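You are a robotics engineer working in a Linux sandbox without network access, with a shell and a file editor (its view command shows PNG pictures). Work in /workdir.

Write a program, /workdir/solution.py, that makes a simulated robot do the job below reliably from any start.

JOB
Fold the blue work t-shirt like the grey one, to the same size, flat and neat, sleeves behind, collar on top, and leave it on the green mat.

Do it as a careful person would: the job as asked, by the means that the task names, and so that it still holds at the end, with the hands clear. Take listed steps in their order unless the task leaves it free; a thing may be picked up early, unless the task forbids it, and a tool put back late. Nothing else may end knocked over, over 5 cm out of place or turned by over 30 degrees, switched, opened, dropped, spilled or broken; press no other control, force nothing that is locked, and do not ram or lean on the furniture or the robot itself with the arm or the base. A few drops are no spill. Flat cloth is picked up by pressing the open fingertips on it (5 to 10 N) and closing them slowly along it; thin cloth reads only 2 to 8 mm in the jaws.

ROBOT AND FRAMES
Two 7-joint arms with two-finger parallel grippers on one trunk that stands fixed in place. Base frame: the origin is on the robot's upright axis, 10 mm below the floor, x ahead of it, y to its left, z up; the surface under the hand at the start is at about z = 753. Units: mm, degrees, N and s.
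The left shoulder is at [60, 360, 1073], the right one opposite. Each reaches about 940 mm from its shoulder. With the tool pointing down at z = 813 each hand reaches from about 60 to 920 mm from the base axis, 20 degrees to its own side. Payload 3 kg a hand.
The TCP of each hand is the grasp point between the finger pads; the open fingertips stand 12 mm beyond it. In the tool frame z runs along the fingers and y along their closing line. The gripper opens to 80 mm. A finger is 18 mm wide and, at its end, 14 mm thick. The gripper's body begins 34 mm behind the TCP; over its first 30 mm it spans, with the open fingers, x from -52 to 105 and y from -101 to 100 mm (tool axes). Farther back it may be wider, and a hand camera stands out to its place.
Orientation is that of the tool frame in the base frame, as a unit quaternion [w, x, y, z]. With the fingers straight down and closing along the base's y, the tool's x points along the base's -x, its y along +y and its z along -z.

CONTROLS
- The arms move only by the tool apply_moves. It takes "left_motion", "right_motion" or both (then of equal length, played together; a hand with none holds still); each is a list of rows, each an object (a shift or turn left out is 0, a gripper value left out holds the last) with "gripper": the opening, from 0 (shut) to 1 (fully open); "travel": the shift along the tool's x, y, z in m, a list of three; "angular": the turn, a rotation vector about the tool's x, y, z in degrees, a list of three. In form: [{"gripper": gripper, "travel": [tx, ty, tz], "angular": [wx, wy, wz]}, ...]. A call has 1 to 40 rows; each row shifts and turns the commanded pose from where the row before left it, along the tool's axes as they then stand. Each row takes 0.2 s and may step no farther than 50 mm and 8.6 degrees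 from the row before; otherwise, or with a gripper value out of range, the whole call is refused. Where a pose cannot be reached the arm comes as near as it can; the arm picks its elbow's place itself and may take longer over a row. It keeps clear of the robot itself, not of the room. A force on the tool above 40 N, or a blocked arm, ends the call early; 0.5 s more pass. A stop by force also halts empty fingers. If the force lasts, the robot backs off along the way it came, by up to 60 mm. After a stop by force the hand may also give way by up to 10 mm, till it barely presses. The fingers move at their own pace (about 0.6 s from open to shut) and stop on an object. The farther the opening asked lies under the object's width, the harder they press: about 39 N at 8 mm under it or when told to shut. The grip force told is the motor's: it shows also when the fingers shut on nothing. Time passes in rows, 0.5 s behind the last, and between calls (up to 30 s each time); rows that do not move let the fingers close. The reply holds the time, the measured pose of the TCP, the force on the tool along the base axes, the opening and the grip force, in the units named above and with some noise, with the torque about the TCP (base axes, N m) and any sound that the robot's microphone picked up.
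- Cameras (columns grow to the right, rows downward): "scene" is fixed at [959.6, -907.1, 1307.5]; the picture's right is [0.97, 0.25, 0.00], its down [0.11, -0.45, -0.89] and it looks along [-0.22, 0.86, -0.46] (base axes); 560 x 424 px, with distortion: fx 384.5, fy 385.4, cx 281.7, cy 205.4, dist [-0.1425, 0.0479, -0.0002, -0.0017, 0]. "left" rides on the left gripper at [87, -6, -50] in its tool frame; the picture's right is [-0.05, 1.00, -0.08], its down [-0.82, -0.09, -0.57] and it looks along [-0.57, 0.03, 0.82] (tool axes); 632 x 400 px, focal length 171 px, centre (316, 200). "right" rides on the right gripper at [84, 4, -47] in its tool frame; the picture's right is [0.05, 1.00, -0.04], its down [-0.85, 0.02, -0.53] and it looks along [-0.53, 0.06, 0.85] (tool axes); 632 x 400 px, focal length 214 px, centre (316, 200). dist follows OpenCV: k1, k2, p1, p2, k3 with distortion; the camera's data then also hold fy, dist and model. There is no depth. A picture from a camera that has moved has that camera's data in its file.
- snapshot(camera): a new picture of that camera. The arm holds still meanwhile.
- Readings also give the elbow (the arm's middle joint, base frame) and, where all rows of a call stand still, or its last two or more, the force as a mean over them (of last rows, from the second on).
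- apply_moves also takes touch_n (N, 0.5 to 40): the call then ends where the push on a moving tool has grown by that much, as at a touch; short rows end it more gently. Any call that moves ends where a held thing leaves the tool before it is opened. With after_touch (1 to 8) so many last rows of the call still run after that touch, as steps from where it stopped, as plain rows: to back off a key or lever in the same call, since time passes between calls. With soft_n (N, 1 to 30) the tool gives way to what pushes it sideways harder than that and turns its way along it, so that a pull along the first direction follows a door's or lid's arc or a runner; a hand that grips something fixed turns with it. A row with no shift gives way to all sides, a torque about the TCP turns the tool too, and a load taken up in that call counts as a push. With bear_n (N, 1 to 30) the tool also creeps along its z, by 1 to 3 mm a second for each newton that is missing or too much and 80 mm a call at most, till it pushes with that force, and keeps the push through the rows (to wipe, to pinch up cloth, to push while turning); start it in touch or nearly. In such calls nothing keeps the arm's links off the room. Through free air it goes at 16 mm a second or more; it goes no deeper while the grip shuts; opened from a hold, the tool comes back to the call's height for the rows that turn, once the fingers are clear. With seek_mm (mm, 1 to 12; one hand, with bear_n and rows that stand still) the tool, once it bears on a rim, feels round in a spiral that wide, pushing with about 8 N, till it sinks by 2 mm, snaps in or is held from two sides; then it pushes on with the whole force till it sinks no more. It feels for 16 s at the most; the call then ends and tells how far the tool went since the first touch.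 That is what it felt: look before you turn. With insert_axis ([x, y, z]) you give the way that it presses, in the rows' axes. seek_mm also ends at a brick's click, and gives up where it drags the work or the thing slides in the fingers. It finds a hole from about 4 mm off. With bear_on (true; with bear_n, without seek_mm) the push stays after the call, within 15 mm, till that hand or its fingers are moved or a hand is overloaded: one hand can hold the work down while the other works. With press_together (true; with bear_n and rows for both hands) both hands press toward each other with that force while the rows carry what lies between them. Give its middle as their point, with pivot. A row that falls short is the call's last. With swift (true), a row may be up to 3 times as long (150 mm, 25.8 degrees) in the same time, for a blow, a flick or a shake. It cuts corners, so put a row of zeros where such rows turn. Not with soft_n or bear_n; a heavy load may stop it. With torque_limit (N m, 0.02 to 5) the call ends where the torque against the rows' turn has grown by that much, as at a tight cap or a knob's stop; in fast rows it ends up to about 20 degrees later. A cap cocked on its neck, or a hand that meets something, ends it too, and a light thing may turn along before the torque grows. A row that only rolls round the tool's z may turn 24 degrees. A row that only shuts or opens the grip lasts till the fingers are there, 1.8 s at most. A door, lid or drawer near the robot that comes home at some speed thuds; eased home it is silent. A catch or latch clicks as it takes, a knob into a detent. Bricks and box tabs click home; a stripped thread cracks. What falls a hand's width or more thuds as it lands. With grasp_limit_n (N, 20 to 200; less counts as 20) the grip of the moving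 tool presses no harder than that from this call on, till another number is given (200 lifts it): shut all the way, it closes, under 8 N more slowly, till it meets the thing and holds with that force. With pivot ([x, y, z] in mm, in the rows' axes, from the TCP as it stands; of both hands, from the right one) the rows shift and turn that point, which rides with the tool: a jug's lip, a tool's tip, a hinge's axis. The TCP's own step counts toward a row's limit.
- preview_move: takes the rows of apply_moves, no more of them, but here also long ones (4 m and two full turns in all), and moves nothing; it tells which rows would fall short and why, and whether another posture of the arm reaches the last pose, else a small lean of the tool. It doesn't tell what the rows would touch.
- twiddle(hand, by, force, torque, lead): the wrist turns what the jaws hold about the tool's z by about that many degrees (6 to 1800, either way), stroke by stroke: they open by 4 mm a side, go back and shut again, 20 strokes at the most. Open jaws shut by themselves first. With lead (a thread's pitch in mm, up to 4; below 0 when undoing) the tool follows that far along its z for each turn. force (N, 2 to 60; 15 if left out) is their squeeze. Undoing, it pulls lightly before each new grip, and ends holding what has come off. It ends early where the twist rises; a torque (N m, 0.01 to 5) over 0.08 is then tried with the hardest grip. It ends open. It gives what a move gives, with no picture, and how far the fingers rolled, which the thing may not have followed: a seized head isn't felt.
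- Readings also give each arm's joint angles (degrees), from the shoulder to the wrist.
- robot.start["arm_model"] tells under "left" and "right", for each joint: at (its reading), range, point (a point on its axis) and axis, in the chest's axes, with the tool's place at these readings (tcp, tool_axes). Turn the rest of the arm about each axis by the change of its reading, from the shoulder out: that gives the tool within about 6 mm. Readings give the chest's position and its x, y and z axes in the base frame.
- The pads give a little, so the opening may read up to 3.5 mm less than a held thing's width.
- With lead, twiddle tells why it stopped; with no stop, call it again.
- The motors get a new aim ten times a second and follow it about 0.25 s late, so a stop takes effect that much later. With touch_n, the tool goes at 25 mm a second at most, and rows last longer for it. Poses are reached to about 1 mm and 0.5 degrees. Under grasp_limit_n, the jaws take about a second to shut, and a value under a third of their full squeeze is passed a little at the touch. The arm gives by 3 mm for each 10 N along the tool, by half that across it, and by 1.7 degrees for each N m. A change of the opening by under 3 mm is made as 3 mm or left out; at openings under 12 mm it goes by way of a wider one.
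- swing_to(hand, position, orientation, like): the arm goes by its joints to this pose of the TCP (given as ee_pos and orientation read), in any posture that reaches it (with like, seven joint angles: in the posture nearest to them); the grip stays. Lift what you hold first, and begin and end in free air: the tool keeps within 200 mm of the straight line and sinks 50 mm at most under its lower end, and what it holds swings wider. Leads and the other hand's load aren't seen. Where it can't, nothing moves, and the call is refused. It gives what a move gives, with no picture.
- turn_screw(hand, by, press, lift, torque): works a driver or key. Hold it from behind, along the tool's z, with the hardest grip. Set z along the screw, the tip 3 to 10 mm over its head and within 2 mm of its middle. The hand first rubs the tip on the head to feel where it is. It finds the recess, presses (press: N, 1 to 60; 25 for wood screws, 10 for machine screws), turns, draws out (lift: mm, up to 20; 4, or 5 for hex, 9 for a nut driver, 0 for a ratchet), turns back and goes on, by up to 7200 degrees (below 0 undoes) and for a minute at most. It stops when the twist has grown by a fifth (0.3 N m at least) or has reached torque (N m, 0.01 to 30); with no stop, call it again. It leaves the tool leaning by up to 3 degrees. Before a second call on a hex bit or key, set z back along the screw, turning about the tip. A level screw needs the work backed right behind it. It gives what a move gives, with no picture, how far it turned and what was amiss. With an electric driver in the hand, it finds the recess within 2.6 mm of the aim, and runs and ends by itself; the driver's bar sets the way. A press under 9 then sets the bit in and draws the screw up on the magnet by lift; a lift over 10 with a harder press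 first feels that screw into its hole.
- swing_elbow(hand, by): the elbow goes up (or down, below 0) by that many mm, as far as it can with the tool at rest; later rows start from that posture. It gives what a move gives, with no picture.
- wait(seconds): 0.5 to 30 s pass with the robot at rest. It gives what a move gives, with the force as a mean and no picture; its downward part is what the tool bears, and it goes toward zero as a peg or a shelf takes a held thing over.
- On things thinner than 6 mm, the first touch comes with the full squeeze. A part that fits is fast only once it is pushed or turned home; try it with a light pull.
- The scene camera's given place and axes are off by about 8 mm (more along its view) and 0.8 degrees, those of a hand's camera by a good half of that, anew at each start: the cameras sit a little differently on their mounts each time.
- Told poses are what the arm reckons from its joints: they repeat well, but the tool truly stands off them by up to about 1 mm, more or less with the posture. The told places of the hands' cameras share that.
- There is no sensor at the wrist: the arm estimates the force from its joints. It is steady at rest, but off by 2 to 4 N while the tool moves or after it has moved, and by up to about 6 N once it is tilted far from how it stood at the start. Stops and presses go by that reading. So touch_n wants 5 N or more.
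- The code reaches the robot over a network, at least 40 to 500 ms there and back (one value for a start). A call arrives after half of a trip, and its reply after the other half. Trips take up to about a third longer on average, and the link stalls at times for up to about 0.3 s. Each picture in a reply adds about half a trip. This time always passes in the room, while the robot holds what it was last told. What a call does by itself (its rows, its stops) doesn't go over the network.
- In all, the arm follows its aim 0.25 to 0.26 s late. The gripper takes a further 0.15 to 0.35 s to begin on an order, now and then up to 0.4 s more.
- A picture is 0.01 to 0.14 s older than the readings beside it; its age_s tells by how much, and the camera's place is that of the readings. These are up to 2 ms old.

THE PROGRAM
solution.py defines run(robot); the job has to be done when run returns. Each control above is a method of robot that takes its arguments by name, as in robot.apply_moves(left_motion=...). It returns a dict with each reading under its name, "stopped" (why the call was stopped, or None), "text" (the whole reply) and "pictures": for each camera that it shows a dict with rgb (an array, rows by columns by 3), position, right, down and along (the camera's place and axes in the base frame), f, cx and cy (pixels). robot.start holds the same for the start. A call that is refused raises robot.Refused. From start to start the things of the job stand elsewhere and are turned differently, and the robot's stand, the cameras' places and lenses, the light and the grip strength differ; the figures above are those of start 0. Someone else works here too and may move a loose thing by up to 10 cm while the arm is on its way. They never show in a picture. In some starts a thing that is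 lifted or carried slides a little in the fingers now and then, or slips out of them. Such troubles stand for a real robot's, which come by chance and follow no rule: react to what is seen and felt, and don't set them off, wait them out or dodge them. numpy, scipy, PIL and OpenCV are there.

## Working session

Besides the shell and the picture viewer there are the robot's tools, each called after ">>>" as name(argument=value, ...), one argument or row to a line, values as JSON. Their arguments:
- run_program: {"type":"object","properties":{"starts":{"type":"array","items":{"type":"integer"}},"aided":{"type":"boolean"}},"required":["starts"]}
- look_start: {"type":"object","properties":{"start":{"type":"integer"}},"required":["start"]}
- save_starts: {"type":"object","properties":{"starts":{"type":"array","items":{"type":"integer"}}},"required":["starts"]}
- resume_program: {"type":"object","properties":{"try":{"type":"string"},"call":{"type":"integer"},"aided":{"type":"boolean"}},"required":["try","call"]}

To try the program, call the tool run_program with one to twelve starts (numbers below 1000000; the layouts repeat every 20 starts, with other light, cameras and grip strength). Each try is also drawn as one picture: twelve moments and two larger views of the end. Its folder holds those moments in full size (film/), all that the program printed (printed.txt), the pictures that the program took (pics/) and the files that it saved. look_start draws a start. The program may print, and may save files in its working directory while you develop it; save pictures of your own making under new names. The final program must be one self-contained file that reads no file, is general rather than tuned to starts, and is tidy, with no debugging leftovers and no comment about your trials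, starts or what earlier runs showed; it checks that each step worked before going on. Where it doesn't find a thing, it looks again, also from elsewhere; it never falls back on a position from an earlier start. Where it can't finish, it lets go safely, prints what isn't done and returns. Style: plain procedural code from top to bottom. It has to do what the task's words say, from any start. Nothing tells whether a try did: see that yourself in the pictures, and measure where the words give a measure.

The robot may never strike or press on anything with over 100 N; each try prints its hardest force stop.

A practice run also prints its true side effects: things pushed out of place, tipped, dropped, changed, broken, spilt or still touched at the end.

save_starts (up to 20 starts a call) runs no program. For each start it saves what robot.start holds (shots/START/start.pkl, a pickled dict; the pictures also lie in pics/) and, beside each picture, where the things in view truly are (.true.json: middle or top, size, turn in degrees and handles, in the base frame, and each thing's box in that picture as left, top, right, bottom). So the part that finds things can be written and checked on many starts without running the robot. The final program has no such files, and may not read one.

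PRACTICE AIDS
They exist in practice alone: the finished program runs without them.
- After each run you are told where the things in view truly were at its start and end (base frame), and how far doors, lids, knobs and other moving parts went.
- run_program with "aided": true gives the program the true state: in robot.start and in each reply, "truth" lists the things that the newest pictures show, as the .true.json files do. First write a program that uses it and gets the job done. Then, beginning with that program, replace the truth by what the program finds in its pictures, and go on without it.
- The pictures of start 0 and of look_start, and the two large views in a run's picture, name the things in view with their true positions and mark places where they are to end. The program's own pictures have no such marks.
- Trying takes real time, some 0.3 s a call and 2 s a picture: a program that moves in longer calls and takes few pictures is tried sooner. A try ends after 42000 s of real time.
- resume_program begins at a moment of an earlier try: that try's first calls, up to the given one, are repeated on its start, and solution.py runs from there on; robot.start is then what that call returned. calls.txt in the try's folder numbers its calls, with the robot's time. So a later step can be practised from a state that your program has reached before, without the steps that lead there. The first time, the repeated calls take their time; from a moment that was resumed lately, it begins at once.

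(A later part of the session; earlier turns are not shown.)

View /workdir/pics/t.png

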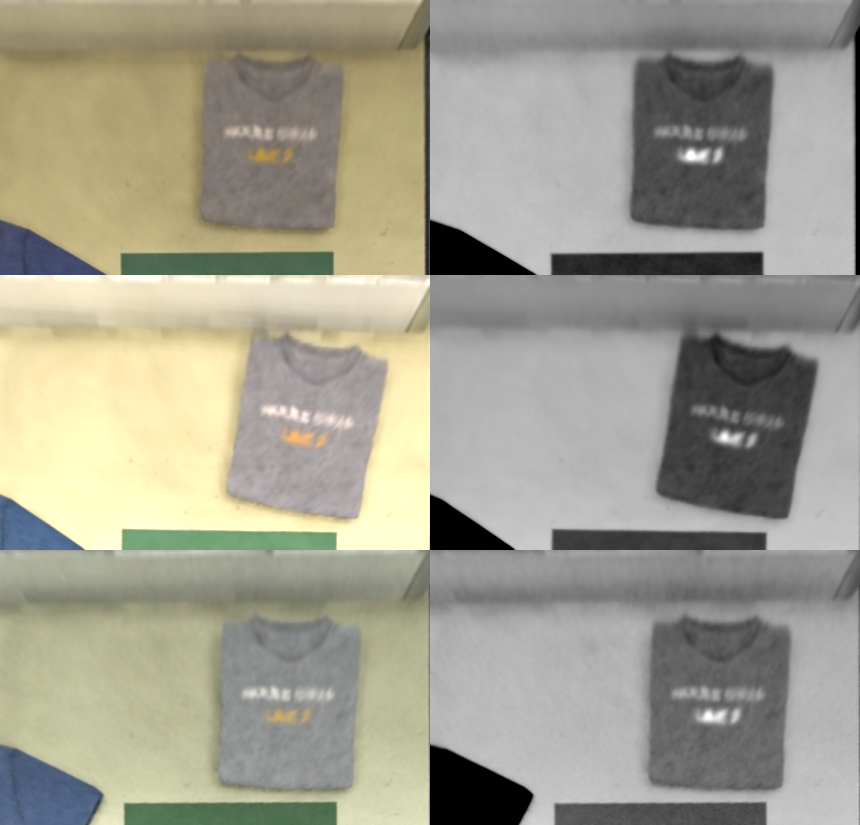

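```bash
cd /workdir && cat -n dev/sol.py | sed -n 1,340p
```

```text
     1	"""Fold the blue t-shirt like the grey one and leave it on the green mat.
     2	
     3	The shirt stays face up. For each fold both hands pinch the ends of the fold
     4	line and lift it until the part to be hidden hangs free; laid down again in a
     5	sweep, that part ends underneath.
     6	
     7	All planning is in the table frame, in mm and degrees: u from the table's front
     8	edge inward, v to the left, z up from the table top. A hand's waypoint is
     9	(u, v, z, yaw, pitch, roll); values left out are 0.
    10	"""
    11	from types import SimpleNamespace
    12	
    13	import cv2
    14	import numpy as np
    15	from scipy import ndimage
    16	from scipy.optimize import least_squares
    17	from scipy.spatial.transform import Rotation
    18	
    19	HANDS = ("left", "right")
    20	SHOULDERS = {"left": (60, 360, 1073), "right": (60, -360, 1073)}
    21	FINGERS_DOWN = Rotation.from_matrix(np.diag([-1.0, 1.0, -1.0]))
    22	WRIST_BACK, WRIST_SIDE, WRIST_REACH = 207, 88, 695
    23	UPRIGHT_REACH = 765
    24	FINGERTIP = 12
    25	ROUGH_TABLE_Z = 745
    26	MAT_THICKNESS = 3
    27	
    28	PINCH_OPENING, PINCH_FORCE = 60, 8
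    29	HOVER = 100
    30	
    31	CELL = 2.0
    32	MAP_CORNER = np.array([-300.0, -800.0])
    33	MAP = np.stack(np.meshgrid(np.arange(-300, 1100, CELL), np.arange(-800, 1100, CELL), indexing="ij"), -1)
    34	
    35	# Half the upper outline of a t-shirt, from the neck to the armpit: (down, outward).
    36	HALF_OUTLINE = np.array([(3, 0), (-2, 45), (-19, 77), (-2, 93), (39, 208), (151, 375), (283, 293), (263, 245)], float)
    37	SHIRT_LENGTH = 660
    38	HEM_TAPER = 20    # each side fold lies this much farther in at the hem, to stay hidden
    39	FOLD_ROLL = 15    # the first side fold rolls outward this much while the second is laid
    40	
    41	
    42	def unit(heading):
    43	    return np.array([np.cos(np.radians(heading)), np.sin(np.radians(heading))])
    44	
    45	
    46	def heading_of(vector):
    47	    return np.degrees(np.arctan2(vector[1], vector[0]))
    48	
    49	
    50	def length(vector):
    51	    return np.linalg.norm(vector, axis=-1)
    52	
    53	
    54	def turned(points, angle):
    55	    return np.asarray(points) @ np.array([unit(angle), unit(angle + 90)])
    56	
    57	
    58	def wrapped(angle):
    59	    return (angle + 180) % 360 - 180
    60	
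    61	
    62	# ---------------------------------------------------------------- moving
    63	
    64	def to_table(job, point):
    65	    return job.turn.inv().apply(np.asarray(point, float) - job.origin)
    66	
    67	
    68	def shoulder(job, hand):
    69	    return to_table(job, SHOULDERS[hand])
    70	
    71	
    72	def measured_pose(job, hand):
    73	    orientation = Rotation.from_quat(np.roll(job.reading[hand + "_orientation"], -1))
    74	    return to_table(job, job.reading[hand + "_ee_pos"]), job.turn.inv() * orientation
    75	
    76	
    77	def force(job, hand):
    78	    return job.turn.inv().apply(job.reading[hand + "_wrist_force"])
    79	
    80	
    81	def opening(job, hand):
    82	    return job.reading[hand + "_width"]
    83	
    84	
    85	def waypoint(values):
    86	    return np.pad(np.asarray(values, float), (0, 6 - len(values)))
    87	
    88	
    89	def arm_stretch(away, fingers):
    90	    """The distance from shoulder to wrist, for a TCP that far away and each of these finger directions."""
    91	    wrist = away - WRIST_BACK * fingers
    92	    along = (wrist * fingers).sum(1)
    93	    return np.hypot(along, np.sqrt(length(wrist) ** 2 - along ** 2) - WRIST_SIDE)
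    94	
    95	
    96	def pose_of(job, hand, point):
    97	    """The tool's pose at a waypoint; it leans outward where the arm is short, inward near the shoulder."""
    98	    position, (yaw, pitch, roll) = point[:3], point[3:]
    99	    upright = Rotation.from_euler("ZXY", [yaw, roll, -pitch], degrees=True) * FINGERS_DOWN
   100	    away = position - shoulder(job, hand)
   101	    axis = np.append(unit(heading_of(away) - 90), 0)
   102	    inward = np.interp(length(away[:2]), [220, 320], [25, 0]) * np.interp(position[2], [100, 300], [1, 0])
   103	    leans = Rotation.from_rotvec(np.outer(np.arange(-inward, 75, 0.5), axis), degrees=True)
   104	    stretch = arm_stretch(away, leans.apply(upright.apply([0, 0, 1])))
   105	    return position, leans[int(np.argmin(np.maximum(stretch, WRIST_REACH)))] * upright
   106	
   107	
   108	def pinch_pitch(job, hand, point, yaw, most=22):
   109	    """The least pitch with which the hand gets both fingertips on the table at that point, or None."""
   110	    pitches = np.array(sorted(range(-most, most + 1), key=abs))
   111	    fingers = np.column_stack([np.outer(unit(pitches)[1], unit(yaw)), -unit(pitches)[0]])
   112	    fits = arm_stretch(np.append(point, FINGERTIP) - shoulder(job, hand), fingers) < WRIST_REACH - 10
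   113	    return pitches[fits][0] if fits.any() else None
   114	
   115	
   116	def row_between(start, end):
   117	    back = start[1].inv()
   118	    return {"travel": (back.apply(end[0] - start[0]) / 1000).tolist(),
   119	            "angular": (back * end[1]).as_rotvec(degrees=True).tolist()}
   120	
   121	
   122	def rows_needed(start, end, step):
   123	    return max(length(end[0] - start[0]) / step, np.degrees((start[1].inv() * end[1]).magnitude()) / 8)
   124	
   125	
   126	def fine_path(job, ways, step):
   127	    """Cuts the hands' waypoints into steps of about one row each."""
   128	    path, last = [], {hand: job.at[hand] for hand in ways}
   129	    for points in zip(*ways.values()):
   130	        goal = dict(zip(ways, map(waypoint, points)))
   131	        count = max(max(rows_needed(pose_of(job, hand, last[hand]), pose_of(job, hand, goal[hand]), step),
   132	                        abs(goal[hand][3] - last[hand][3]) / 8) for hand in ways)
   133	        for part in np.linspace(0, 1, int(count) + 2)[1:]:
   134	            path.append({hand: last[hand] + (goal[hand] - last[hand]) * part for hand in ways})
   135	        last = goal
   136	    return path
   137	
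   138	
   139	def rows_along(job, path):
   140	    """Rows from the measured poses along the path, and for each row the step it belongs to."""
   141	    last = {hand: measured_pose(job, hand) for hand in path[0]}
   142	    rows, steps = {hand: [] for hand in last}, []
   143	    for index, points in enumerate(path):
   144	        goal = {hand: pose_of(job, hand, points[hand]) for hand in last}
   145	        count = int(max(rows_needed(last[hand], goal[hand], 46) for hand in last) / 1.06) + 1
   146	        for hand, (position, rotation) in last.items():
   147	            swing = (rotation.inv() * goal[hand][1]).as_rotvec()
   148	            poses = [(position + (goal[hand][0] - position) * part, rotation * Rotation.from_rotvec(swing * part))
   149	                     for part in np.linspace(0, 1, count + 1)]
   150	            rows[hand] += [row_between(a, b) for a, b in zip(poses, poses[1:])]
   151	        steps += [index] * count
   152	        last = goal
   153	    return rows, steps
   154	
   155	
   156	def play(job, rows, **options):
   157	    job.reading = job.robot.apply_moves(**{hand + "_motion": rows[hand] for hand in rows}, **options)
   158	
   159	
   160	def move(job, ways, step=45, grip=None):
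   161	    """Takes the hands through their waypoints together, going on after an early end of a call."""
   162	    path, setbacks = fine_path(job, ways, step), 0
   163	    while path:
   164	        rows, steps = rows_along(job, path)
   165	        if grip is not None:
   166	            for hand in ways:
   167	                rows[hand][0]["gripper"] = grip / 80
   168	        play(job, {hand: rows[hand][:40] for hand in ways})
   169	        here = {hand: measured_pose(job, hand) for hand in ways}
   170	        misses = [max(rows_needed(here[hand], pose_of(job, hand, points[hand]), 12) for hand in ways)
   171	                  for points in path[:steps[:40][-1] + 1]]
   172	        arrived = misses[-1] < 1
   173	        done = len(misses) - 1 if arrived else int(np.argmin(misses))
   174	        job.at.update(path[done])
   175	        path = path[done + 1:] if arrived else path[done + 1:] or path[-1:]
   176	        check_grips(job)
   177	        setbacks += not arrived
   178	        if setbacks > 5:
   179	            raise RuntimeError("an arm cannot follow its path")
   180	
   181	
   182	def shift(job, offsets, **options):
   183	    move(job, {hand: [job.at[hand] + waypoint(offset)] for hand, offset in offsets.items()}, **options)
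   184	
   185	
   186	def check_grips(job):
   187	    for hand in job.holding:
   188	        if opening(job, hand) < 1.0:
   189	            raise RuntimeError("the cloth slipped from the %s hand" % hand)
   190	
   191	
   192	def pinch(job, hands, height, least):
   193	    """Presses the hovering hands on the cloth and shuts them; True if each holds `least` mm of it."""
   194	    move(job, {hand: [(*job.at[hand][:2], surface(job, job.at[hand][:2]) + z, *job.at[hand][3:])
   195	                      for z in (height + 12, height)] for hand in hands}, grip=PINCH_OPENING)
   196	    for _ in range(4):
   197	        play(job, {hand: [{"gripper": PINCH_OPENING / 80}] * 4 for hand in hands}, bear_n=PINCH_FORCE)
   198	        if all(4.5 < force(job, hand)[2] < 14 for hand in hands):
   199	            break
   200	    stages = [46, 32, 18, 0]
   201	    for _ in range(4):
   202	        play(job, {hand: [{"gripper": width / 80} for width in stages] for hand in hands},
   203	             bear_n=PINCH_FORCE, grasp_limit_n=100)
   204	        widest = max(opening(job, hand) for hand in hands)
   205	        if not job.reading["stopped"] and widest < 14:
   206	            break
   207	        stages = [width for width in stages if width < widest - 4] or [0]
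   208	    return [hand for hand in hands if opening(job, hand) < least]
   209	
   210	
   211	def take(job, hands, height, least):
   212	    """Pinches until every hand has enough cloth, each new try a little farther from the cloth's edge."""
   213	    empty = pinch(job, hands, height, least)
   214	    for _ in range(3):
   215	        if not empty:
   216	            break
   217	        release(job, empty, PINCH_OPENING)
   218	        shift(job, {hand: 5 * unit(job.at[hand][3]) for hand in empty})
   219	        empty = pinch(job, empty, height, least)
   220	    job.holding |= set(hands)
   221	    check_grips(job)
   222	
   223	
   224	def release(job, hands, width=36):
   225	    job.holding -= set(hands)
   226	    play(job, {hand: [{"gripper": width / 80}] for hand in hands})
   227	    shift(job, {hand: (0, 0, 70) for hand in hands}, step=25)
   228	
   229	
   230	def tighten(job):
   231	    """Parts the hands until the cloth between them is just taut; returns their distance."""
   232	    for _ in range(5):
   233	        line = job.at["left"][:3] - job.at["right"][:3]
   234	        along = line / length(line)
   235	        tension = (force(job, "right") - force(job, "left")) @ along / 2
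   236	        if 2 <= tension <= 5:
   237	            break
   238	        shift(job, {"left": along * np.clip(2.2 * (3.5 - tension), -8, 7)})
   239	    return length(job.at["left"][:3] - job.at["right"][:3])
   240	
   241	
   242	# ---------------------------------------------------------------- seeing
   243	
   244	def top_view(job, hand, height):
   245	    """A new picture of a hand's camera, mapped on the level plane at that height: log colours, and what it covers."""
   246	    camera = job.robot.snapshot(camera=hand)["pictures"][hand]
   247	    eye = to_table(job, camera["position"])
   248	    rays = (np.dstack([MAP, np.full(MAP.shape[:2], height)]) - eye).astype("f4")
   249	    axes = job.turn.inv().apply([camera["right"], camera["down"], camera["along"]])
   250	    x, y, depth = np.moveaxis(rays @ axes.T.astype("f4"), -1, 0)
   251	    scale = camera["f"] / np.maximum(depth, 1)
   252	    columns, lines = (camera["cx"] + x * scale).astype("f4"), (camera["cy"] + y * scale).astype("f4")
   253	    picture = np.log(cv2.GaussianBlur(np.asarray(camera["rgb"], "f4"), (0, 0), 0.6) + 6)
   254	    colours = cv2.remap(picture, columns, lines, cv2.INTER_LINEAR)
   255	    seen = (depth > 1) & (columns > 1) & (lines > 1) & (columns < picture.shape[1] - 2) & (lines < picture.shape[0] - 2)
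   256	    position, rotation = measured_pose(job, hand)
   257	    past_fingers = np.cross(rotation.apply([0, 1, 0]), position + rotation.apply([13, 0, 15]) - eye)
   258	    return colours, seen & (rays @ past_fingers > 0)
   259	
   260	
   261	def blueness(colours):
   262	    return colours @ np.float32([-1, -1, 2])
   263	
   264	
   265	def largest_patch(mask):
   266	    labels, count = ndimage.label(cv2.morphologyEx(mask.astype("u1"), cv2.MORPH_OPEN, np.ones((3, 3))))
   267	    if not count:
   268	        return np.zeros_like(mask)
   269	    return ndimage.binary_fill_holes(labels == 1 + np.argmax(np.bincount(labels.ravel())[1:]))
   270	
   271	
   272	def area(mask):
   273	    return mask.sum() * CELL ** 2
   274	
   275	
   276	def outline_of(mask):
   277	    contours, _ = cv2.findContours(mask.astype("u1"), cv2.RETR_EXTERNAL, cv2.CHAIN_APPROX_NONE)
   278	    return max(contours, key=len)[:, 0, ::-1] * CELL + MAP_CORNER
   279	
   280	
   281	def box_of(mask):
   282	    """The smallest rectangle round a patch: middle, heading within 45 degrees of u, (depth, width), share filled."""
   283	    middle, size, heading = cv2.minAreaRect(outline_of(mask).astype("f4"))
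   284	    quarters = round(heading / 90)
   285	    size = np.array(size[::-1] if quarters % 2 else size) + CELL
   286	    return SimpleNamespace(middle=np.array(middle), heading=heading - 90 * quarters, size=size,
   287	                           fill=area(mask) / size.prod())
   288	
   289	
   290	def surface(job, point):
   291	    return MAT_THICKNESS * all(abs(turned(point - job.mat.middle, -job.mat.heading)) < job.mat.size / 2 + 30)
   292	
   293	
   294	def find_mat(job):
   295	    for place in ((520, -250), (560, -380), (480, -130)):
   296	        above = to_table(job, (*place, 1300))
   297	        move(job, {"right": [(*above, 0, -15)]}, grip=80)
   298	        colours, seen = top_view(job, "right", MAT_THICKNESS)
   299	        seen &= length(MAP - above[:2]) < 560
   300	        green = colours @ np.float32([-1.4, 2, -0.6])
   301	        patch = largest_patch(seen & (green > np.percentile(green[seen], 93) - 0.28))
   302	        if area(patch) > 90000 and box_of(patch).fill > 0.92:
   303	            return box_of(patch), colours, seen
   304	    raise RuntimeError("the green mat was not found")
   305	
   306	
   307	def find_table(job):
   308	    """Sets the table frame: heading from the mat, height by touching it, front edge from the picture."""
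   309	    move(job, {"left": [(560, 400, 550, 0, -12)], "right": [(520, -250, 550, 0, -15)]})
   310	    mat = find_mat(job)[0]
   311	    spot = mat.middle + turned((50, 0), mat.heading)
   312	    move(job, {"right": [(*spot, 55, mat.heading)]}, grip=PINCH_OPENING)
   313	    play(job, {"right": [{"travel": [0, 0, 0.003]}] * 30}, touch_n=6)
   314	    if not job.reading["stopped"]:
   315	        raise RuntimeError("the table was not felt under the mat")
   316	    play(job, {"right": [{}] * 5}, bear_n=7)
   317	    job.origin[2] = job.reading["right_ee_pos"][2] - FINGERTIP - MAT_THICKNESS
   318	    job.turn = Rotation.from_euler("z", mat.heading, degrees=True)
   319	    note_places(job)
   320	    job.mat, colours, seen = find_mat(job)
   321	    strip = abs(MAP[0, :, 1] - job.mat.middle[1]) < job.mat.size[1] / 2 + 90
   322	    strip &= abs(MAP[0, :, 1] - job.mat.middle[1]) > job.mat.size[1] / 2 + 15
   323	    profile = np.median(colours[:, strip], axis=1)
   324	    index = int((job.mat.middle[0] - MAP_CORNER[0]) / CELL)
   325	    while index > 4 and abs(profile[index - 4] - profile[index]).max() < 0.15:
   326	        index -= 1
   327	    edge = MAP[index - 4, 0, 0]
   328	    job.origin += job.turn.apply([edge, 0, 0])
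   329	    job.mat.middle[0] -= edge
   330	    note_places(job)
   331	
   332	
   333	def note_places(job):
   334	    """Takes the hands' waypoints from their readings, for hands that point roughly down."""
   335	    for hand in HANDS:
   336	        position, rotation = measured_pose(job, hand)
   337	        yaw, roll, pitch = (rotation * FINGERS_DOWN.inv()).as_euler("ZXY", degrees=True)
   338	        job.at[hand] = waypoint((*position, yaw, -pitch, roll))
   339	
   340	
```

```bash
cd /workdir && cat -n dev/sol.py | sed -n 340,700p
```

```text
   340	
   341	def find_model(job):
   342	    """The rectangle of the folded grey shirt: a compact patch on the table, darker and less warm than it."""
   343	    for offset in ((130, -40), (160, -140), (100, 60)):
   344	        move(job, {"right": [(*(job.mat.middle + offset), 430, 0, 10)]}, grip=80)
   345	        colours, seen = top_view(job, "right", 12)
   346	        relative = MAP - job.mat.middle
   347	        seen &= (relative[..., 0] > job.mat.size[0] / 2 + 8) & (relative[..., 0] < 640)
   348	        seen &= (relative[..., 1] > -370) & (relative[..., 1] < 450)
   349	        warmth = ndimage.gaussian_filter(colours @ np.float32([1, 1, -1.2]), 0.7)
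   350	        low, high = np.percentile(warmth[seen], [12, 65])
   351	        dull = (seen & (warmth < (low + high) / 2)).astype("u1")
   352	        patch = largest_patch(cv2.morphologyEx(ndimage.binary_fill_holes(dull).astype("u1"), cv2.MORPH_OPEN, np.ones((5, 5))))
   353	        if area(patch) > 40000:
   354	            box = box_of(patch)
   355	            if box.fill > 0.85 and 220 < min(box.size) and max(box.size) < 430:
   356	                return box
   357	    raise RuntimeError("the folded grey shirt was not found")
   358	
   359	
   360	def blue_view(job, hand, height):
   361	    colours, seen = top_view(job, hand, height)
   362	    blue = blueness(colours)
   363	    seen &= MAP[..., 1] > job.mat.middle[1] - job.mat.size[1] / 2 - 130
   364	    if hand not in job.blue:
   365	        job.blue[hand] = np.percentile(blue[seen & (abs(MAP[..., 0] - 350) < 350)], 92) - 0.4
   366	    return seen & (blue > job.blue[hand]), seen
   367	
   368	
   369	def look(job, places, height=5):
   370	    """The blue shirt as the hands see it from above these places; each spot is taken from the nearest view."""
   371	    for lift in (0, 70):
   372	        move(job, {hand: [(*place[:2], 490 + lift, place[2], -15)] for hand, place in places.items()})
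   373	        mask, nearest = np.zeros(MAP.shape[:2], bool), np.full(MAP.shape[:2], np.inf)
   374	        for hand, place in places.items():
   375	            blue, seen = blue_view(job, hand, height)
   376	            distance = np.where(seen, length(MAP - place[:2]), np.inf)
   377	            mask = np.where(distance < nearest, blue, mask)
   378	            nearest = np.minimum(distance, nearest)
   379	        mask = largest_patch(mask)
   380	        if area(mask) > 40000:
   381	            return mask
   382	    raise RuntimeError("the blue shirt was not found")
   383	
   384	
   385	def hover(job, points, mask, height=5):
   386	    """Brings the hands over their pinches and aims them by a close look; False if the shirt lies otherwise by now."""
   387	    move(job, {hand: [(*point[:2], HOVER, *point[2:])] for hand, point in points.items()}, grip=PINCH_OPENING)
   388	    half, search = 60, 15
   389	    offsets = np.stack(np.mgrid[-search:search + 1, -search:search + 1], -1) * CELL
   390	    for hand, point in points.items():
   391	        blue, seen = blue_view(job, hand, height)
   392	        i, j = np.rint((np.array(point[:2]) - MAP_CORNER) / CELL).astype(int)
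   393	        near, wide = (np.s_[i - r:i + r, j - r:j + r] for r in (half, half + search))
   394	        blue = ndimage.binary_fill_holes(blue[near])
   395	        weights = seen[near] * (1 - 2 * blue.astype("f4"))
   396	        mismatch = cv2.matchTemplate(mask[wide].astype("f4"), weights, cv2.TM_CCORR) + blue.sum()
   397	        best = np.unravel_index(np.argmin(mismatch + 0.6 * length(offsets) ** 2), mismatch.shape)
   398	        if length(offsets[best]) > 22 or mismatch[best] > 0.1 * seen[near].sum():
   399	            return False
   400	        job.at[hand] = job.at[hand] + waypoint(offsets[best])
   401	    return True
   402	
   403	
   404	def on_shirt(shirt, down, left):
   405	    return shirt.neck + shirt.scale * turned(np.stack([-np.asarray(down, float), left], -1), shirt.heading)
   406	
   407	
   408	def fit_shirt(mask):
   409	    """Lays the t-shirt's upper outline on the patch: neck, heading of the collar, scale, share of it that fits."""
   410	    corners = np.vstack([HALF_OUTLINE[:0:-1] * (1, -1), HALF_OUTLINE])
   411	    run_length = np.append(0, np.cumsum(length(np.diff(corners, axis=0))))
   412	    down, left = (np.interp(np.arange(0, run_length[-1], 12), run_length, values) for values in corners.T)
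   413	    inside = mask.astype("u1")
   414	    distance = CELL * (cv2.distanceTransform(inside, cv2.DIST_L2, 5) - cv2.distanceTransform(1 - inside, cv2.DIST_L2, 5))
   415	
   416	    def shirt_of(values):
   417	        return SimpleNamespace(neck=values[:2], heading=values[2], scale=values[3])
   418	
   419	    def gaps(values):
   420	        cells = (on_shirt(shirt_of(values), down, left) - MAP_CORNER) / CELL
   421	        return ndimage.map_coordinates(distance, cells.T, output=float, order=1, mode="nearest")
   422	
   423	    def refine(values, tolerance):
   424	        return least_squares(gaps, values, loss="cauchy", f_scale=tolerance, x_scale=[1, 1, 0.2, 0.004], max_nfev=25,
   425	                             bounds=([-np.inf] * 3 + [0.88], [np.inf] * 3 + [1.12]))
   426	
   427	    middle = MAP[mask].mean(0)
   428	    guesses = sorted((np.array([*(middle + 250 * unit(heading)), heading, 1.0]) for heading in range(-180, 180, 8)),
   429	                     key=lambda values: np.minimum(abs(gaps(values)), 60).sum())
   430	    best = min((refine(refine(guess, 25).x, 4) for guess in guesses[:6]), key=lambda fit: fit.cost)
   431	    shirt = shirt_of(best.x)
   432	    shirt.match = np.mean(abs(best.fun) < 8)
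   433	    return shirt
   434	
   435	
   436	def hem_corner(mask, shirt):
   437	    """The hem's corner on the left, and the directions from it along the hem and along the side seam."""
   438	    outline = outline_of(mask)
   439	    ahead, left = turned(outline - shirt.neck, -shirt.heading).T
   440	    index = np.argmax(np.where(ahead < -330 * shirt.scale, left + 0.25 * ahead, -np.inf))
   441	    sides = [outline[(index + 35 * way) % len(outline)] - outline[(index + 5 * way) % len(outline)] for way in (1, -1)]
   442	    seam, hem = sorted((side / length(side) for side in sides), key=lambda side: side @ unit(shirt.heading))
   443	    return outline[index], hem, seam
   444	
   445	
   446	def edge_point(mask, point, heading, band=14):
   447	    """Where the patch ends when followed from the point along the heading."""
   448	    ahead, aside = turned(MAP[mask] - point, -heading).T
   449	    ends = [ahead[abs(aside - offset) <= CELL].max(initial=-np.inf) for offset in np.linspace(-band, band, 7)]
   450	    if not np.isfinite(np.median(ends)):
   451	        raise RuntimeError("the shirt does not lie as it should")
   452	    return point + np.median(ends) * unit(heading)
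   453	
   454	
   455	def long_edge(mask, side):
   456	    """The far (side 1) or near (-1) edge of a shirt that lies along the table, as u over v."""
   457	    columns = np.flatnonzero(mask.any(0))[35:-25]
   458	    u = side * np.where(mask[:, columns], side * MAP[:, columns, 0], -np.inf).max(0)
   459	    v = MAP[0, columns, 1]
   460	    return np.poly1d(least_squares(lambda line: np.polyval(line, v) - u, np.polyfit(v, u, 1), loss="soft_l1", f_scale=4).x)
   461	
   462	
   463	# ---------------------------------------------------------------- the folds' paths
   464	
   465	def lane_middle(job):
   466	    """Where along the table the shirt is folded: in front of the robot, within both hands' reach."""
   467	    return 10 - 6 * job.turn.as_rotvec(degrees=True)[2]
   468	
   469	
   470	def spread_path(job):
   471	    left, right = (job.at[hand] for hand in HANDS)
   472	    hem, collar = lane_middle(job) + 265, lane_middle(job) - 315
   473	    lift = {"left": [(*left[:2], 80, left[3]), (120, hem + 10, 380, 35), (-20, hem, 600, -15)],
   474	            "right": [(*right[:2], 60, right[3]), (200, collar + 75, 300, 115), (-20, collar, 520, 90)]}
   475	    lay = {"left": [(-20, hem, 480, -15), (380, hem, 100, -5), (480, hem - 4, 24, -5)],
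   476	           "right": [(-20, collar, 400, 90), (360, collar, 32, 90), (375, collar, 26, 90)]}
   477	    return lift, lay
   478	
   479	
   480	def taut_pair(origin, heading, span, collar_way, hem_way):
   481	    """Waypoints for hands `span` apart along the table; the ways give (ahead of the origin, z) for each end."""
   482	    ways = {"left": [], "right": []}
   483	    for (ahead, z), (hem_ahead, hem_z) in zip(collar_way, hem_way):
   484	        aside = np.sqrt(span ** 2 - (hem_ahead - ahead) ** 2 - (hem_z - z) ** 2)
   485	        ways["right"].append((*(origin + turned((ahead, 0), heading)), z, heading + 90))
   486	        ways["left"].append((*(origin + turned((hem_ahead, aside), heading)), hem_z, heading - 90))
   487	    return ways
   488	
   489	
   490	def close_pair(points, half_span):
   491	    """Waypoints for hands that lean toward each other; a point is (u, v, z, heading from right to left, splay, roll)."""
   492	    ways = {"left": [], "right": []}
   493	    for u, v, z, heading, splay, roll in points:
   494	        ways["left"].append((*((u, v) + half_span * unit(heading)), z, heading - 180, 0.4 * splay, roll))
   495	        ways["right"].append((*((u, v) - half_span * unit(heading)), z, heading, 0.6 * splay))
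   496	    return ways
   497	
   498	
   499	def splay_for(job, heading):
   500	    return np.clip(20 - 0.8 * (heading + job.turn.as_rotvec(degrees=True)[2]), 18, 30)
   501	
   502	
   503	def halving_path(job, middle, heading, half_span, drop):
   504	    """From the pinch on the strip up, round and down on the mat, with the collar trailing at the back."""
   505	    splay = splay_for(job, heading)
   506	    u, v = middle
   507	    front = job.mat.middle[0] - drop / 2 + 18
   508	    side = job.mat.middle[1] + np.clip(-250 - job.mat.middle[1], 0, 35)
   509	    back = front + drop - 5
   510	    lift = [(u, v, 32, heading, splay, 0), (u, v - 30, 140, heading, splay, 15), (u, v - 90, 260, heading + 8, splay, 35),
   511	            (u, v - 130, drop - 15, heading + 22, splay, 42), (u, (v + side - 130) / 2, drop + 35, 50, 10, 30),
   512	            (back, side, drop + 35, 90, 8, 20)]
   513	    lay = [(back, side, drop, 90, 8, 20), (front + 175, side, 195, 90, 8, 0), (front, side, 36, 90, 8, 0)]
   514	    return close_pair(lift, half_span), close_pair(lay, half_span)
   515	
   516	
   517	# ---------------------------------------------------------------- the steps
   518	
   519	def shoulder_pinch(job, shirt):
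   520	    left = (job.width / 2 - FOLD_ROLL) / shirt.scale
   521	    return on_shirt(shirt, np.interp(left, *HALF_OUTLINE[3:6].T[::-1]) + 27, left)
   522	
   523	
   524	def plan_drag(job, mask, shirt):
   525	    """The hand and its pinch on the right sleeve, where to pull, and how far the shirt will turn as it trails."""
   526	    grasp = on_shirt(shirt, 205, -288)
   527	    for hand in ("right", "left"):
   528	        away = grasp - shoulder(job, hand)[:2]
   529	        yaw = shirt.heading - 30 if length(away) < UPRIGHT_REACH - 5 else heading_of(away)
   530	        pitch = pinch_pitch(job, hand, grasp, yaw)
   531	        if pitch is not None:
   532	            break
   533	    else:
   534	        raise RuntimeError("the shirt lies out of reach")
   535	    cloth = MAP[mask][::40]
   536	    lead = heading_of(grasp - cloth.mean(0))
   537	    goals = np.mgrid[40:400:20, job.mat.middle[1] - 260:grasp[1]:20].reshape(2, -1).T
   538	    plans = []
   539	    for goal in goals[abs(length(goals - shoulder(job, hand)[:2]) - 520) < 220]:
   540	        bend = np.radians(wrapped(lead - heading_of(goal - grasp)))
   541	        turn = np.degrees(2 * np.arctan(np.tan(bend / 2) * np.exp(-length(goal - grasp) / 400)) - bend)
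   542	        top = goal + turned(shoulder_pinch(job, shirt) - grasp, turn)
   543	        distance = length(top - shoulder(job, "right")[:2])
   544	        overhang = np.mean((goal + turned(cloth - grasp, turn))[:, 0] < 0)
   545	        cost = max(distance - 785, 0) + 0.4 * max(distance - 745, 0) + 4000 * overhang ** 2 + 0.15 * length(goal - grasp)
   546	        plans.append((cost + 0.04 * (shirt.heading + turn + 20) ** 2, turn, goal))
   547	    return hand, (*grasp, yaw, pitch), *min(plans, key=lambda plan: plan[0])[1:]
   548	
   549	
   550	def drag(job, mask, shirt):
   551	    """Slides the shirt toward the middle, where both hands reach it; returns how far."""
   552	    hand, grasp, turn, goal = plan_drag(job, mask, shirt)
   553	    if not hover(job, {hand: grasp}, mask):
   554	        return 0
   555	    take(job, [hand], 18, 1.5)
   556	    yaw = grasp[2] + turn
   557	    move(job, {hand: [job.at[hand] + waypoint((0, 0, 16)), (*goal, 35, yaw), (*goal, 24, yaw)]}, step=35)
   558	    release(job, [hand], 45)
   559	    return goal - grasp[:2]
   560	
   561	
   562	def side_pinches(job, mask, shirt):
   563	    """The hem's left corner for the left hand, the left shoulder for the right; None if that is out of reach."""
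   564	    top = shoulder_pinch(job, shirt)
   565	    pitch = pinch_pitch(job, "right", top, shirt.heading + 180)
   566	    if pitch is None:
   567	        return None
   568	    corner, hem, seam = hem_corner(mask, shirt)
   569	    yaw = min(heading_of(-hem), heading_of(corner - shoulder(job, "left")[:2]) + 108)
   570	    return {"left": (*(corner + 42 * seam + 24 * hem), yaw), "right": (*top, shirt.heading + 180, pitch)}
   571	
   572	
   573	def take_left_side(job):
   574	    """Ends with the left shoulder in the right hand and the hem's left corner in the left hand."""
   575	    middle = np.array([300, 400])
   576	    for _ in range(7):
   577	        mask = look(job, {"left": (300, max(middle[1], 260), 0), "right": (300, -220, 0)})
   578	        shirt = fit_shirt(mask)
   579	        middle = MAP[mask].mean(0)
   580	        if shirt.match < 0.5:
   581	            continue
   582	        pinches = side_pinches(job, mask, shirt)
   583	        if pinches is None:
   584	            middle += drag(job, mask, shirt)
   585	        elif hover(job, pinches, mask):
   586	            take(job, HANDS, 18, 2.9)
   587	            return shirt
   588	    raise RuntimeError("the shirt's shoulder and hem could not be taken")
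   589	
   590	
   591	def spread(job):
   592	    """Hangs the shirt from its left side and draws it flat over the table's edge; the right hand keeps its hold."""
   593	    for ways in spread_path(job):
   594	        move(job, ways, step=35)
   595	    release(job, ["left"], 45)
   596	
   597	
   598	def fold_far_side(job, shirt):
   599	    flap = HALF_OUTLINE[-1, 1] * shirt.scale - job.width / 2 + HEM_TAPER + FOLD_ROLL
   600	    for _ in range(3):
   601	        mask = look(job, {"left": (280, lane_middle(job) + 220, -90)})
   602	        outline = outline_of(mask)
   603	        corner = outline[np.argmax(outline.sum(1))]
   604	        point = edge_point(mask, corner - (flap, 0), 90) - (0, 28)
   605	        if hover(job, {"left": (*point, -92)}, mask):
   606	            break
   607	    else:
   608	        raise RuntimeError("the hem was not found")
   609	    take(job, ["left"], 18, 2.9)
   610	    origin = np.array([0, job.at["right"][1]])
   611	    slack = (SHIRT_LENGTH - 20) * shirt.scale - 62
   612	    move(job, taut_pair(origin, 0, slack - 10, [(360, 60)], [(340, 60)]))
   613	    move(job, taut_pair(origin, 0, slack, [(100, 300)], [(100, 260)]), step=35)
   614	    span = tighten(job)
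   615	    move(job, taut_pair(origin, 0, span, [(115, 255), (260, 120), (370, 45), (440, 26)],
   616	                        [(115, 205), (260, 85), (370, 45), (430, 24)]), step=35)
   617	    release(job, HANDS)
   618	
   619	
   620	def look_at_lane(job, height):
   621	    return look(job, {"left": (260, lane_middle(job) + 150, -90), "right": (260, lane_middle(job) - 210, 90)}, height)
   622	
   623	
   624	def fold_near_side(job):
   625	    width = job.width - FOLD_ROLL
   626	    hem_width = width - 2 * HEM_TAPER
   627	    for _ in range(3):
   628	        mask = look_at_lane(job, 6)
   629	        far = long_edge(mask, 1)
   630	        heading = -np.degrees(np.arctan(far[1]))
   631	        on_edge = np.array([far(lane_middle(job)), lane_middle(job)])
   632	        top = edge_point(mask, on_edge - width * unit(heading), heading - 90) + 27 * unit(heading + 90)
   633	        hem = edge_point(mask, on_edge - hem_width * unit(heading), heading + 90) - 26 * unit(heading + 90)
   634	        if hover(job, {"left": (*hem, heading - 90), "right": (*top, heading + 90)}, mask):
   635	            break
   636	    else:
   637	        raise RuntimeError("the shirt's near side was not found")
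   638	    take(job, HANDS, 18, 2.9)
   639	    origin = job.at["right"][:2] + width * unit(heading)
   640	    span = length(job.at["left"][:2] - job.at["right"][:2])
   641	    move(job, taut_pair(origin, heading, span, [(12 - width, 60), (-160, 200), (-55, width - 5)],
   642	                        [(12 - hem_width, 55), (-130, 160), (-40, hem_width - 20)]), step=35)
   643	    span = tighten(job)
   644	    move(job, taut_pair(origin, heading, span, [(-60, width - 30), (-190, 120), (-width - 10, 50), (-width - 2 * FOLD_ROLL, 26)],
   645	                        [(-45, 150), (-150, 80), (-hem_width - 10, 45), (-hem_width - 2 * FOLD_ROLL, 24)]), step=35)
   646	    release(job, HANDS)
   647	
   648	
   649	def fold_in_half(job):
   650	    for _ in range(3):
   651	        mask = look_at_lane(job, 10)
   652	        far, near = long_edge(mask, 1), long_edge(mask, -1)
   653	        axis = (far + near) / 2
   654	        heading = -np.degrees(np.arctan(axis[1]))
   655	        middle = np.array([axis(0), 0])
   656	        middle += (((outline_of(mask) - middle) @ unit(heading + 90)).min() + job.length) * unit(heading + 90)
   657	        half_span = max((far - near)(middle[1]) / 2 - 55, 72)
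   658	        ways = close_pair([(*middle, HOVER, heading, splay_for(job, heading), 0)], half_span)
   659	        move(job, {"left": [(middle[0] + 50, middle[1] + 200, 300, -130)], "right": [(middle[0] - 100, middle[1] - 200, 300, 40)]})
   660	        if hover(job, {hand: np.delete(ways[hand][0], 2) for hand in HANDS}, mask, 10):
   661	            break
   662	    else:
   663	        raise RuntimeError("the middle of the shirt was not found")
   664	    take(job, HANDS, 21, 5.5)
   665	    line = job.at["left"][:2] - job.at["right"][:2]
   666	    for ways in halving_path(job, job.at["right"][:2] + line / 2, heading, length(line) / 2 + 3, job.length):
   667	        move(job, ways, step=30)
   668	    release(job, HANDS, 40)
   669	    shift(job, {"left": (60, 220, 150, 40), "right": (60, -60, 150, -40)})
   670	
   671	
   672	def start_job(robot):
   673	    job = SimpleNamespace(robot=robot, reading=robot.start, origin=np.array([0.0, 0.0, ROUGH_TABLE_Z]),
   674	                          turn=Rotation.identity(), at={}, holding=set(), blue={})
   675	    note_places(job)
   676	    return job
   677	
   678	
   679	def run(robot):
   680	    job = start_job(robot)
   681	    find_table(job)
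   682	    job.width, job.length = sorted(find_model(job).size)
   683	    shirt = take_left_side(job)
   684	    spread(job)
   685	    fold_far_side(job, shirt)
   686	    fold_near_side(job)
   687	    fold_in_half(job)
```

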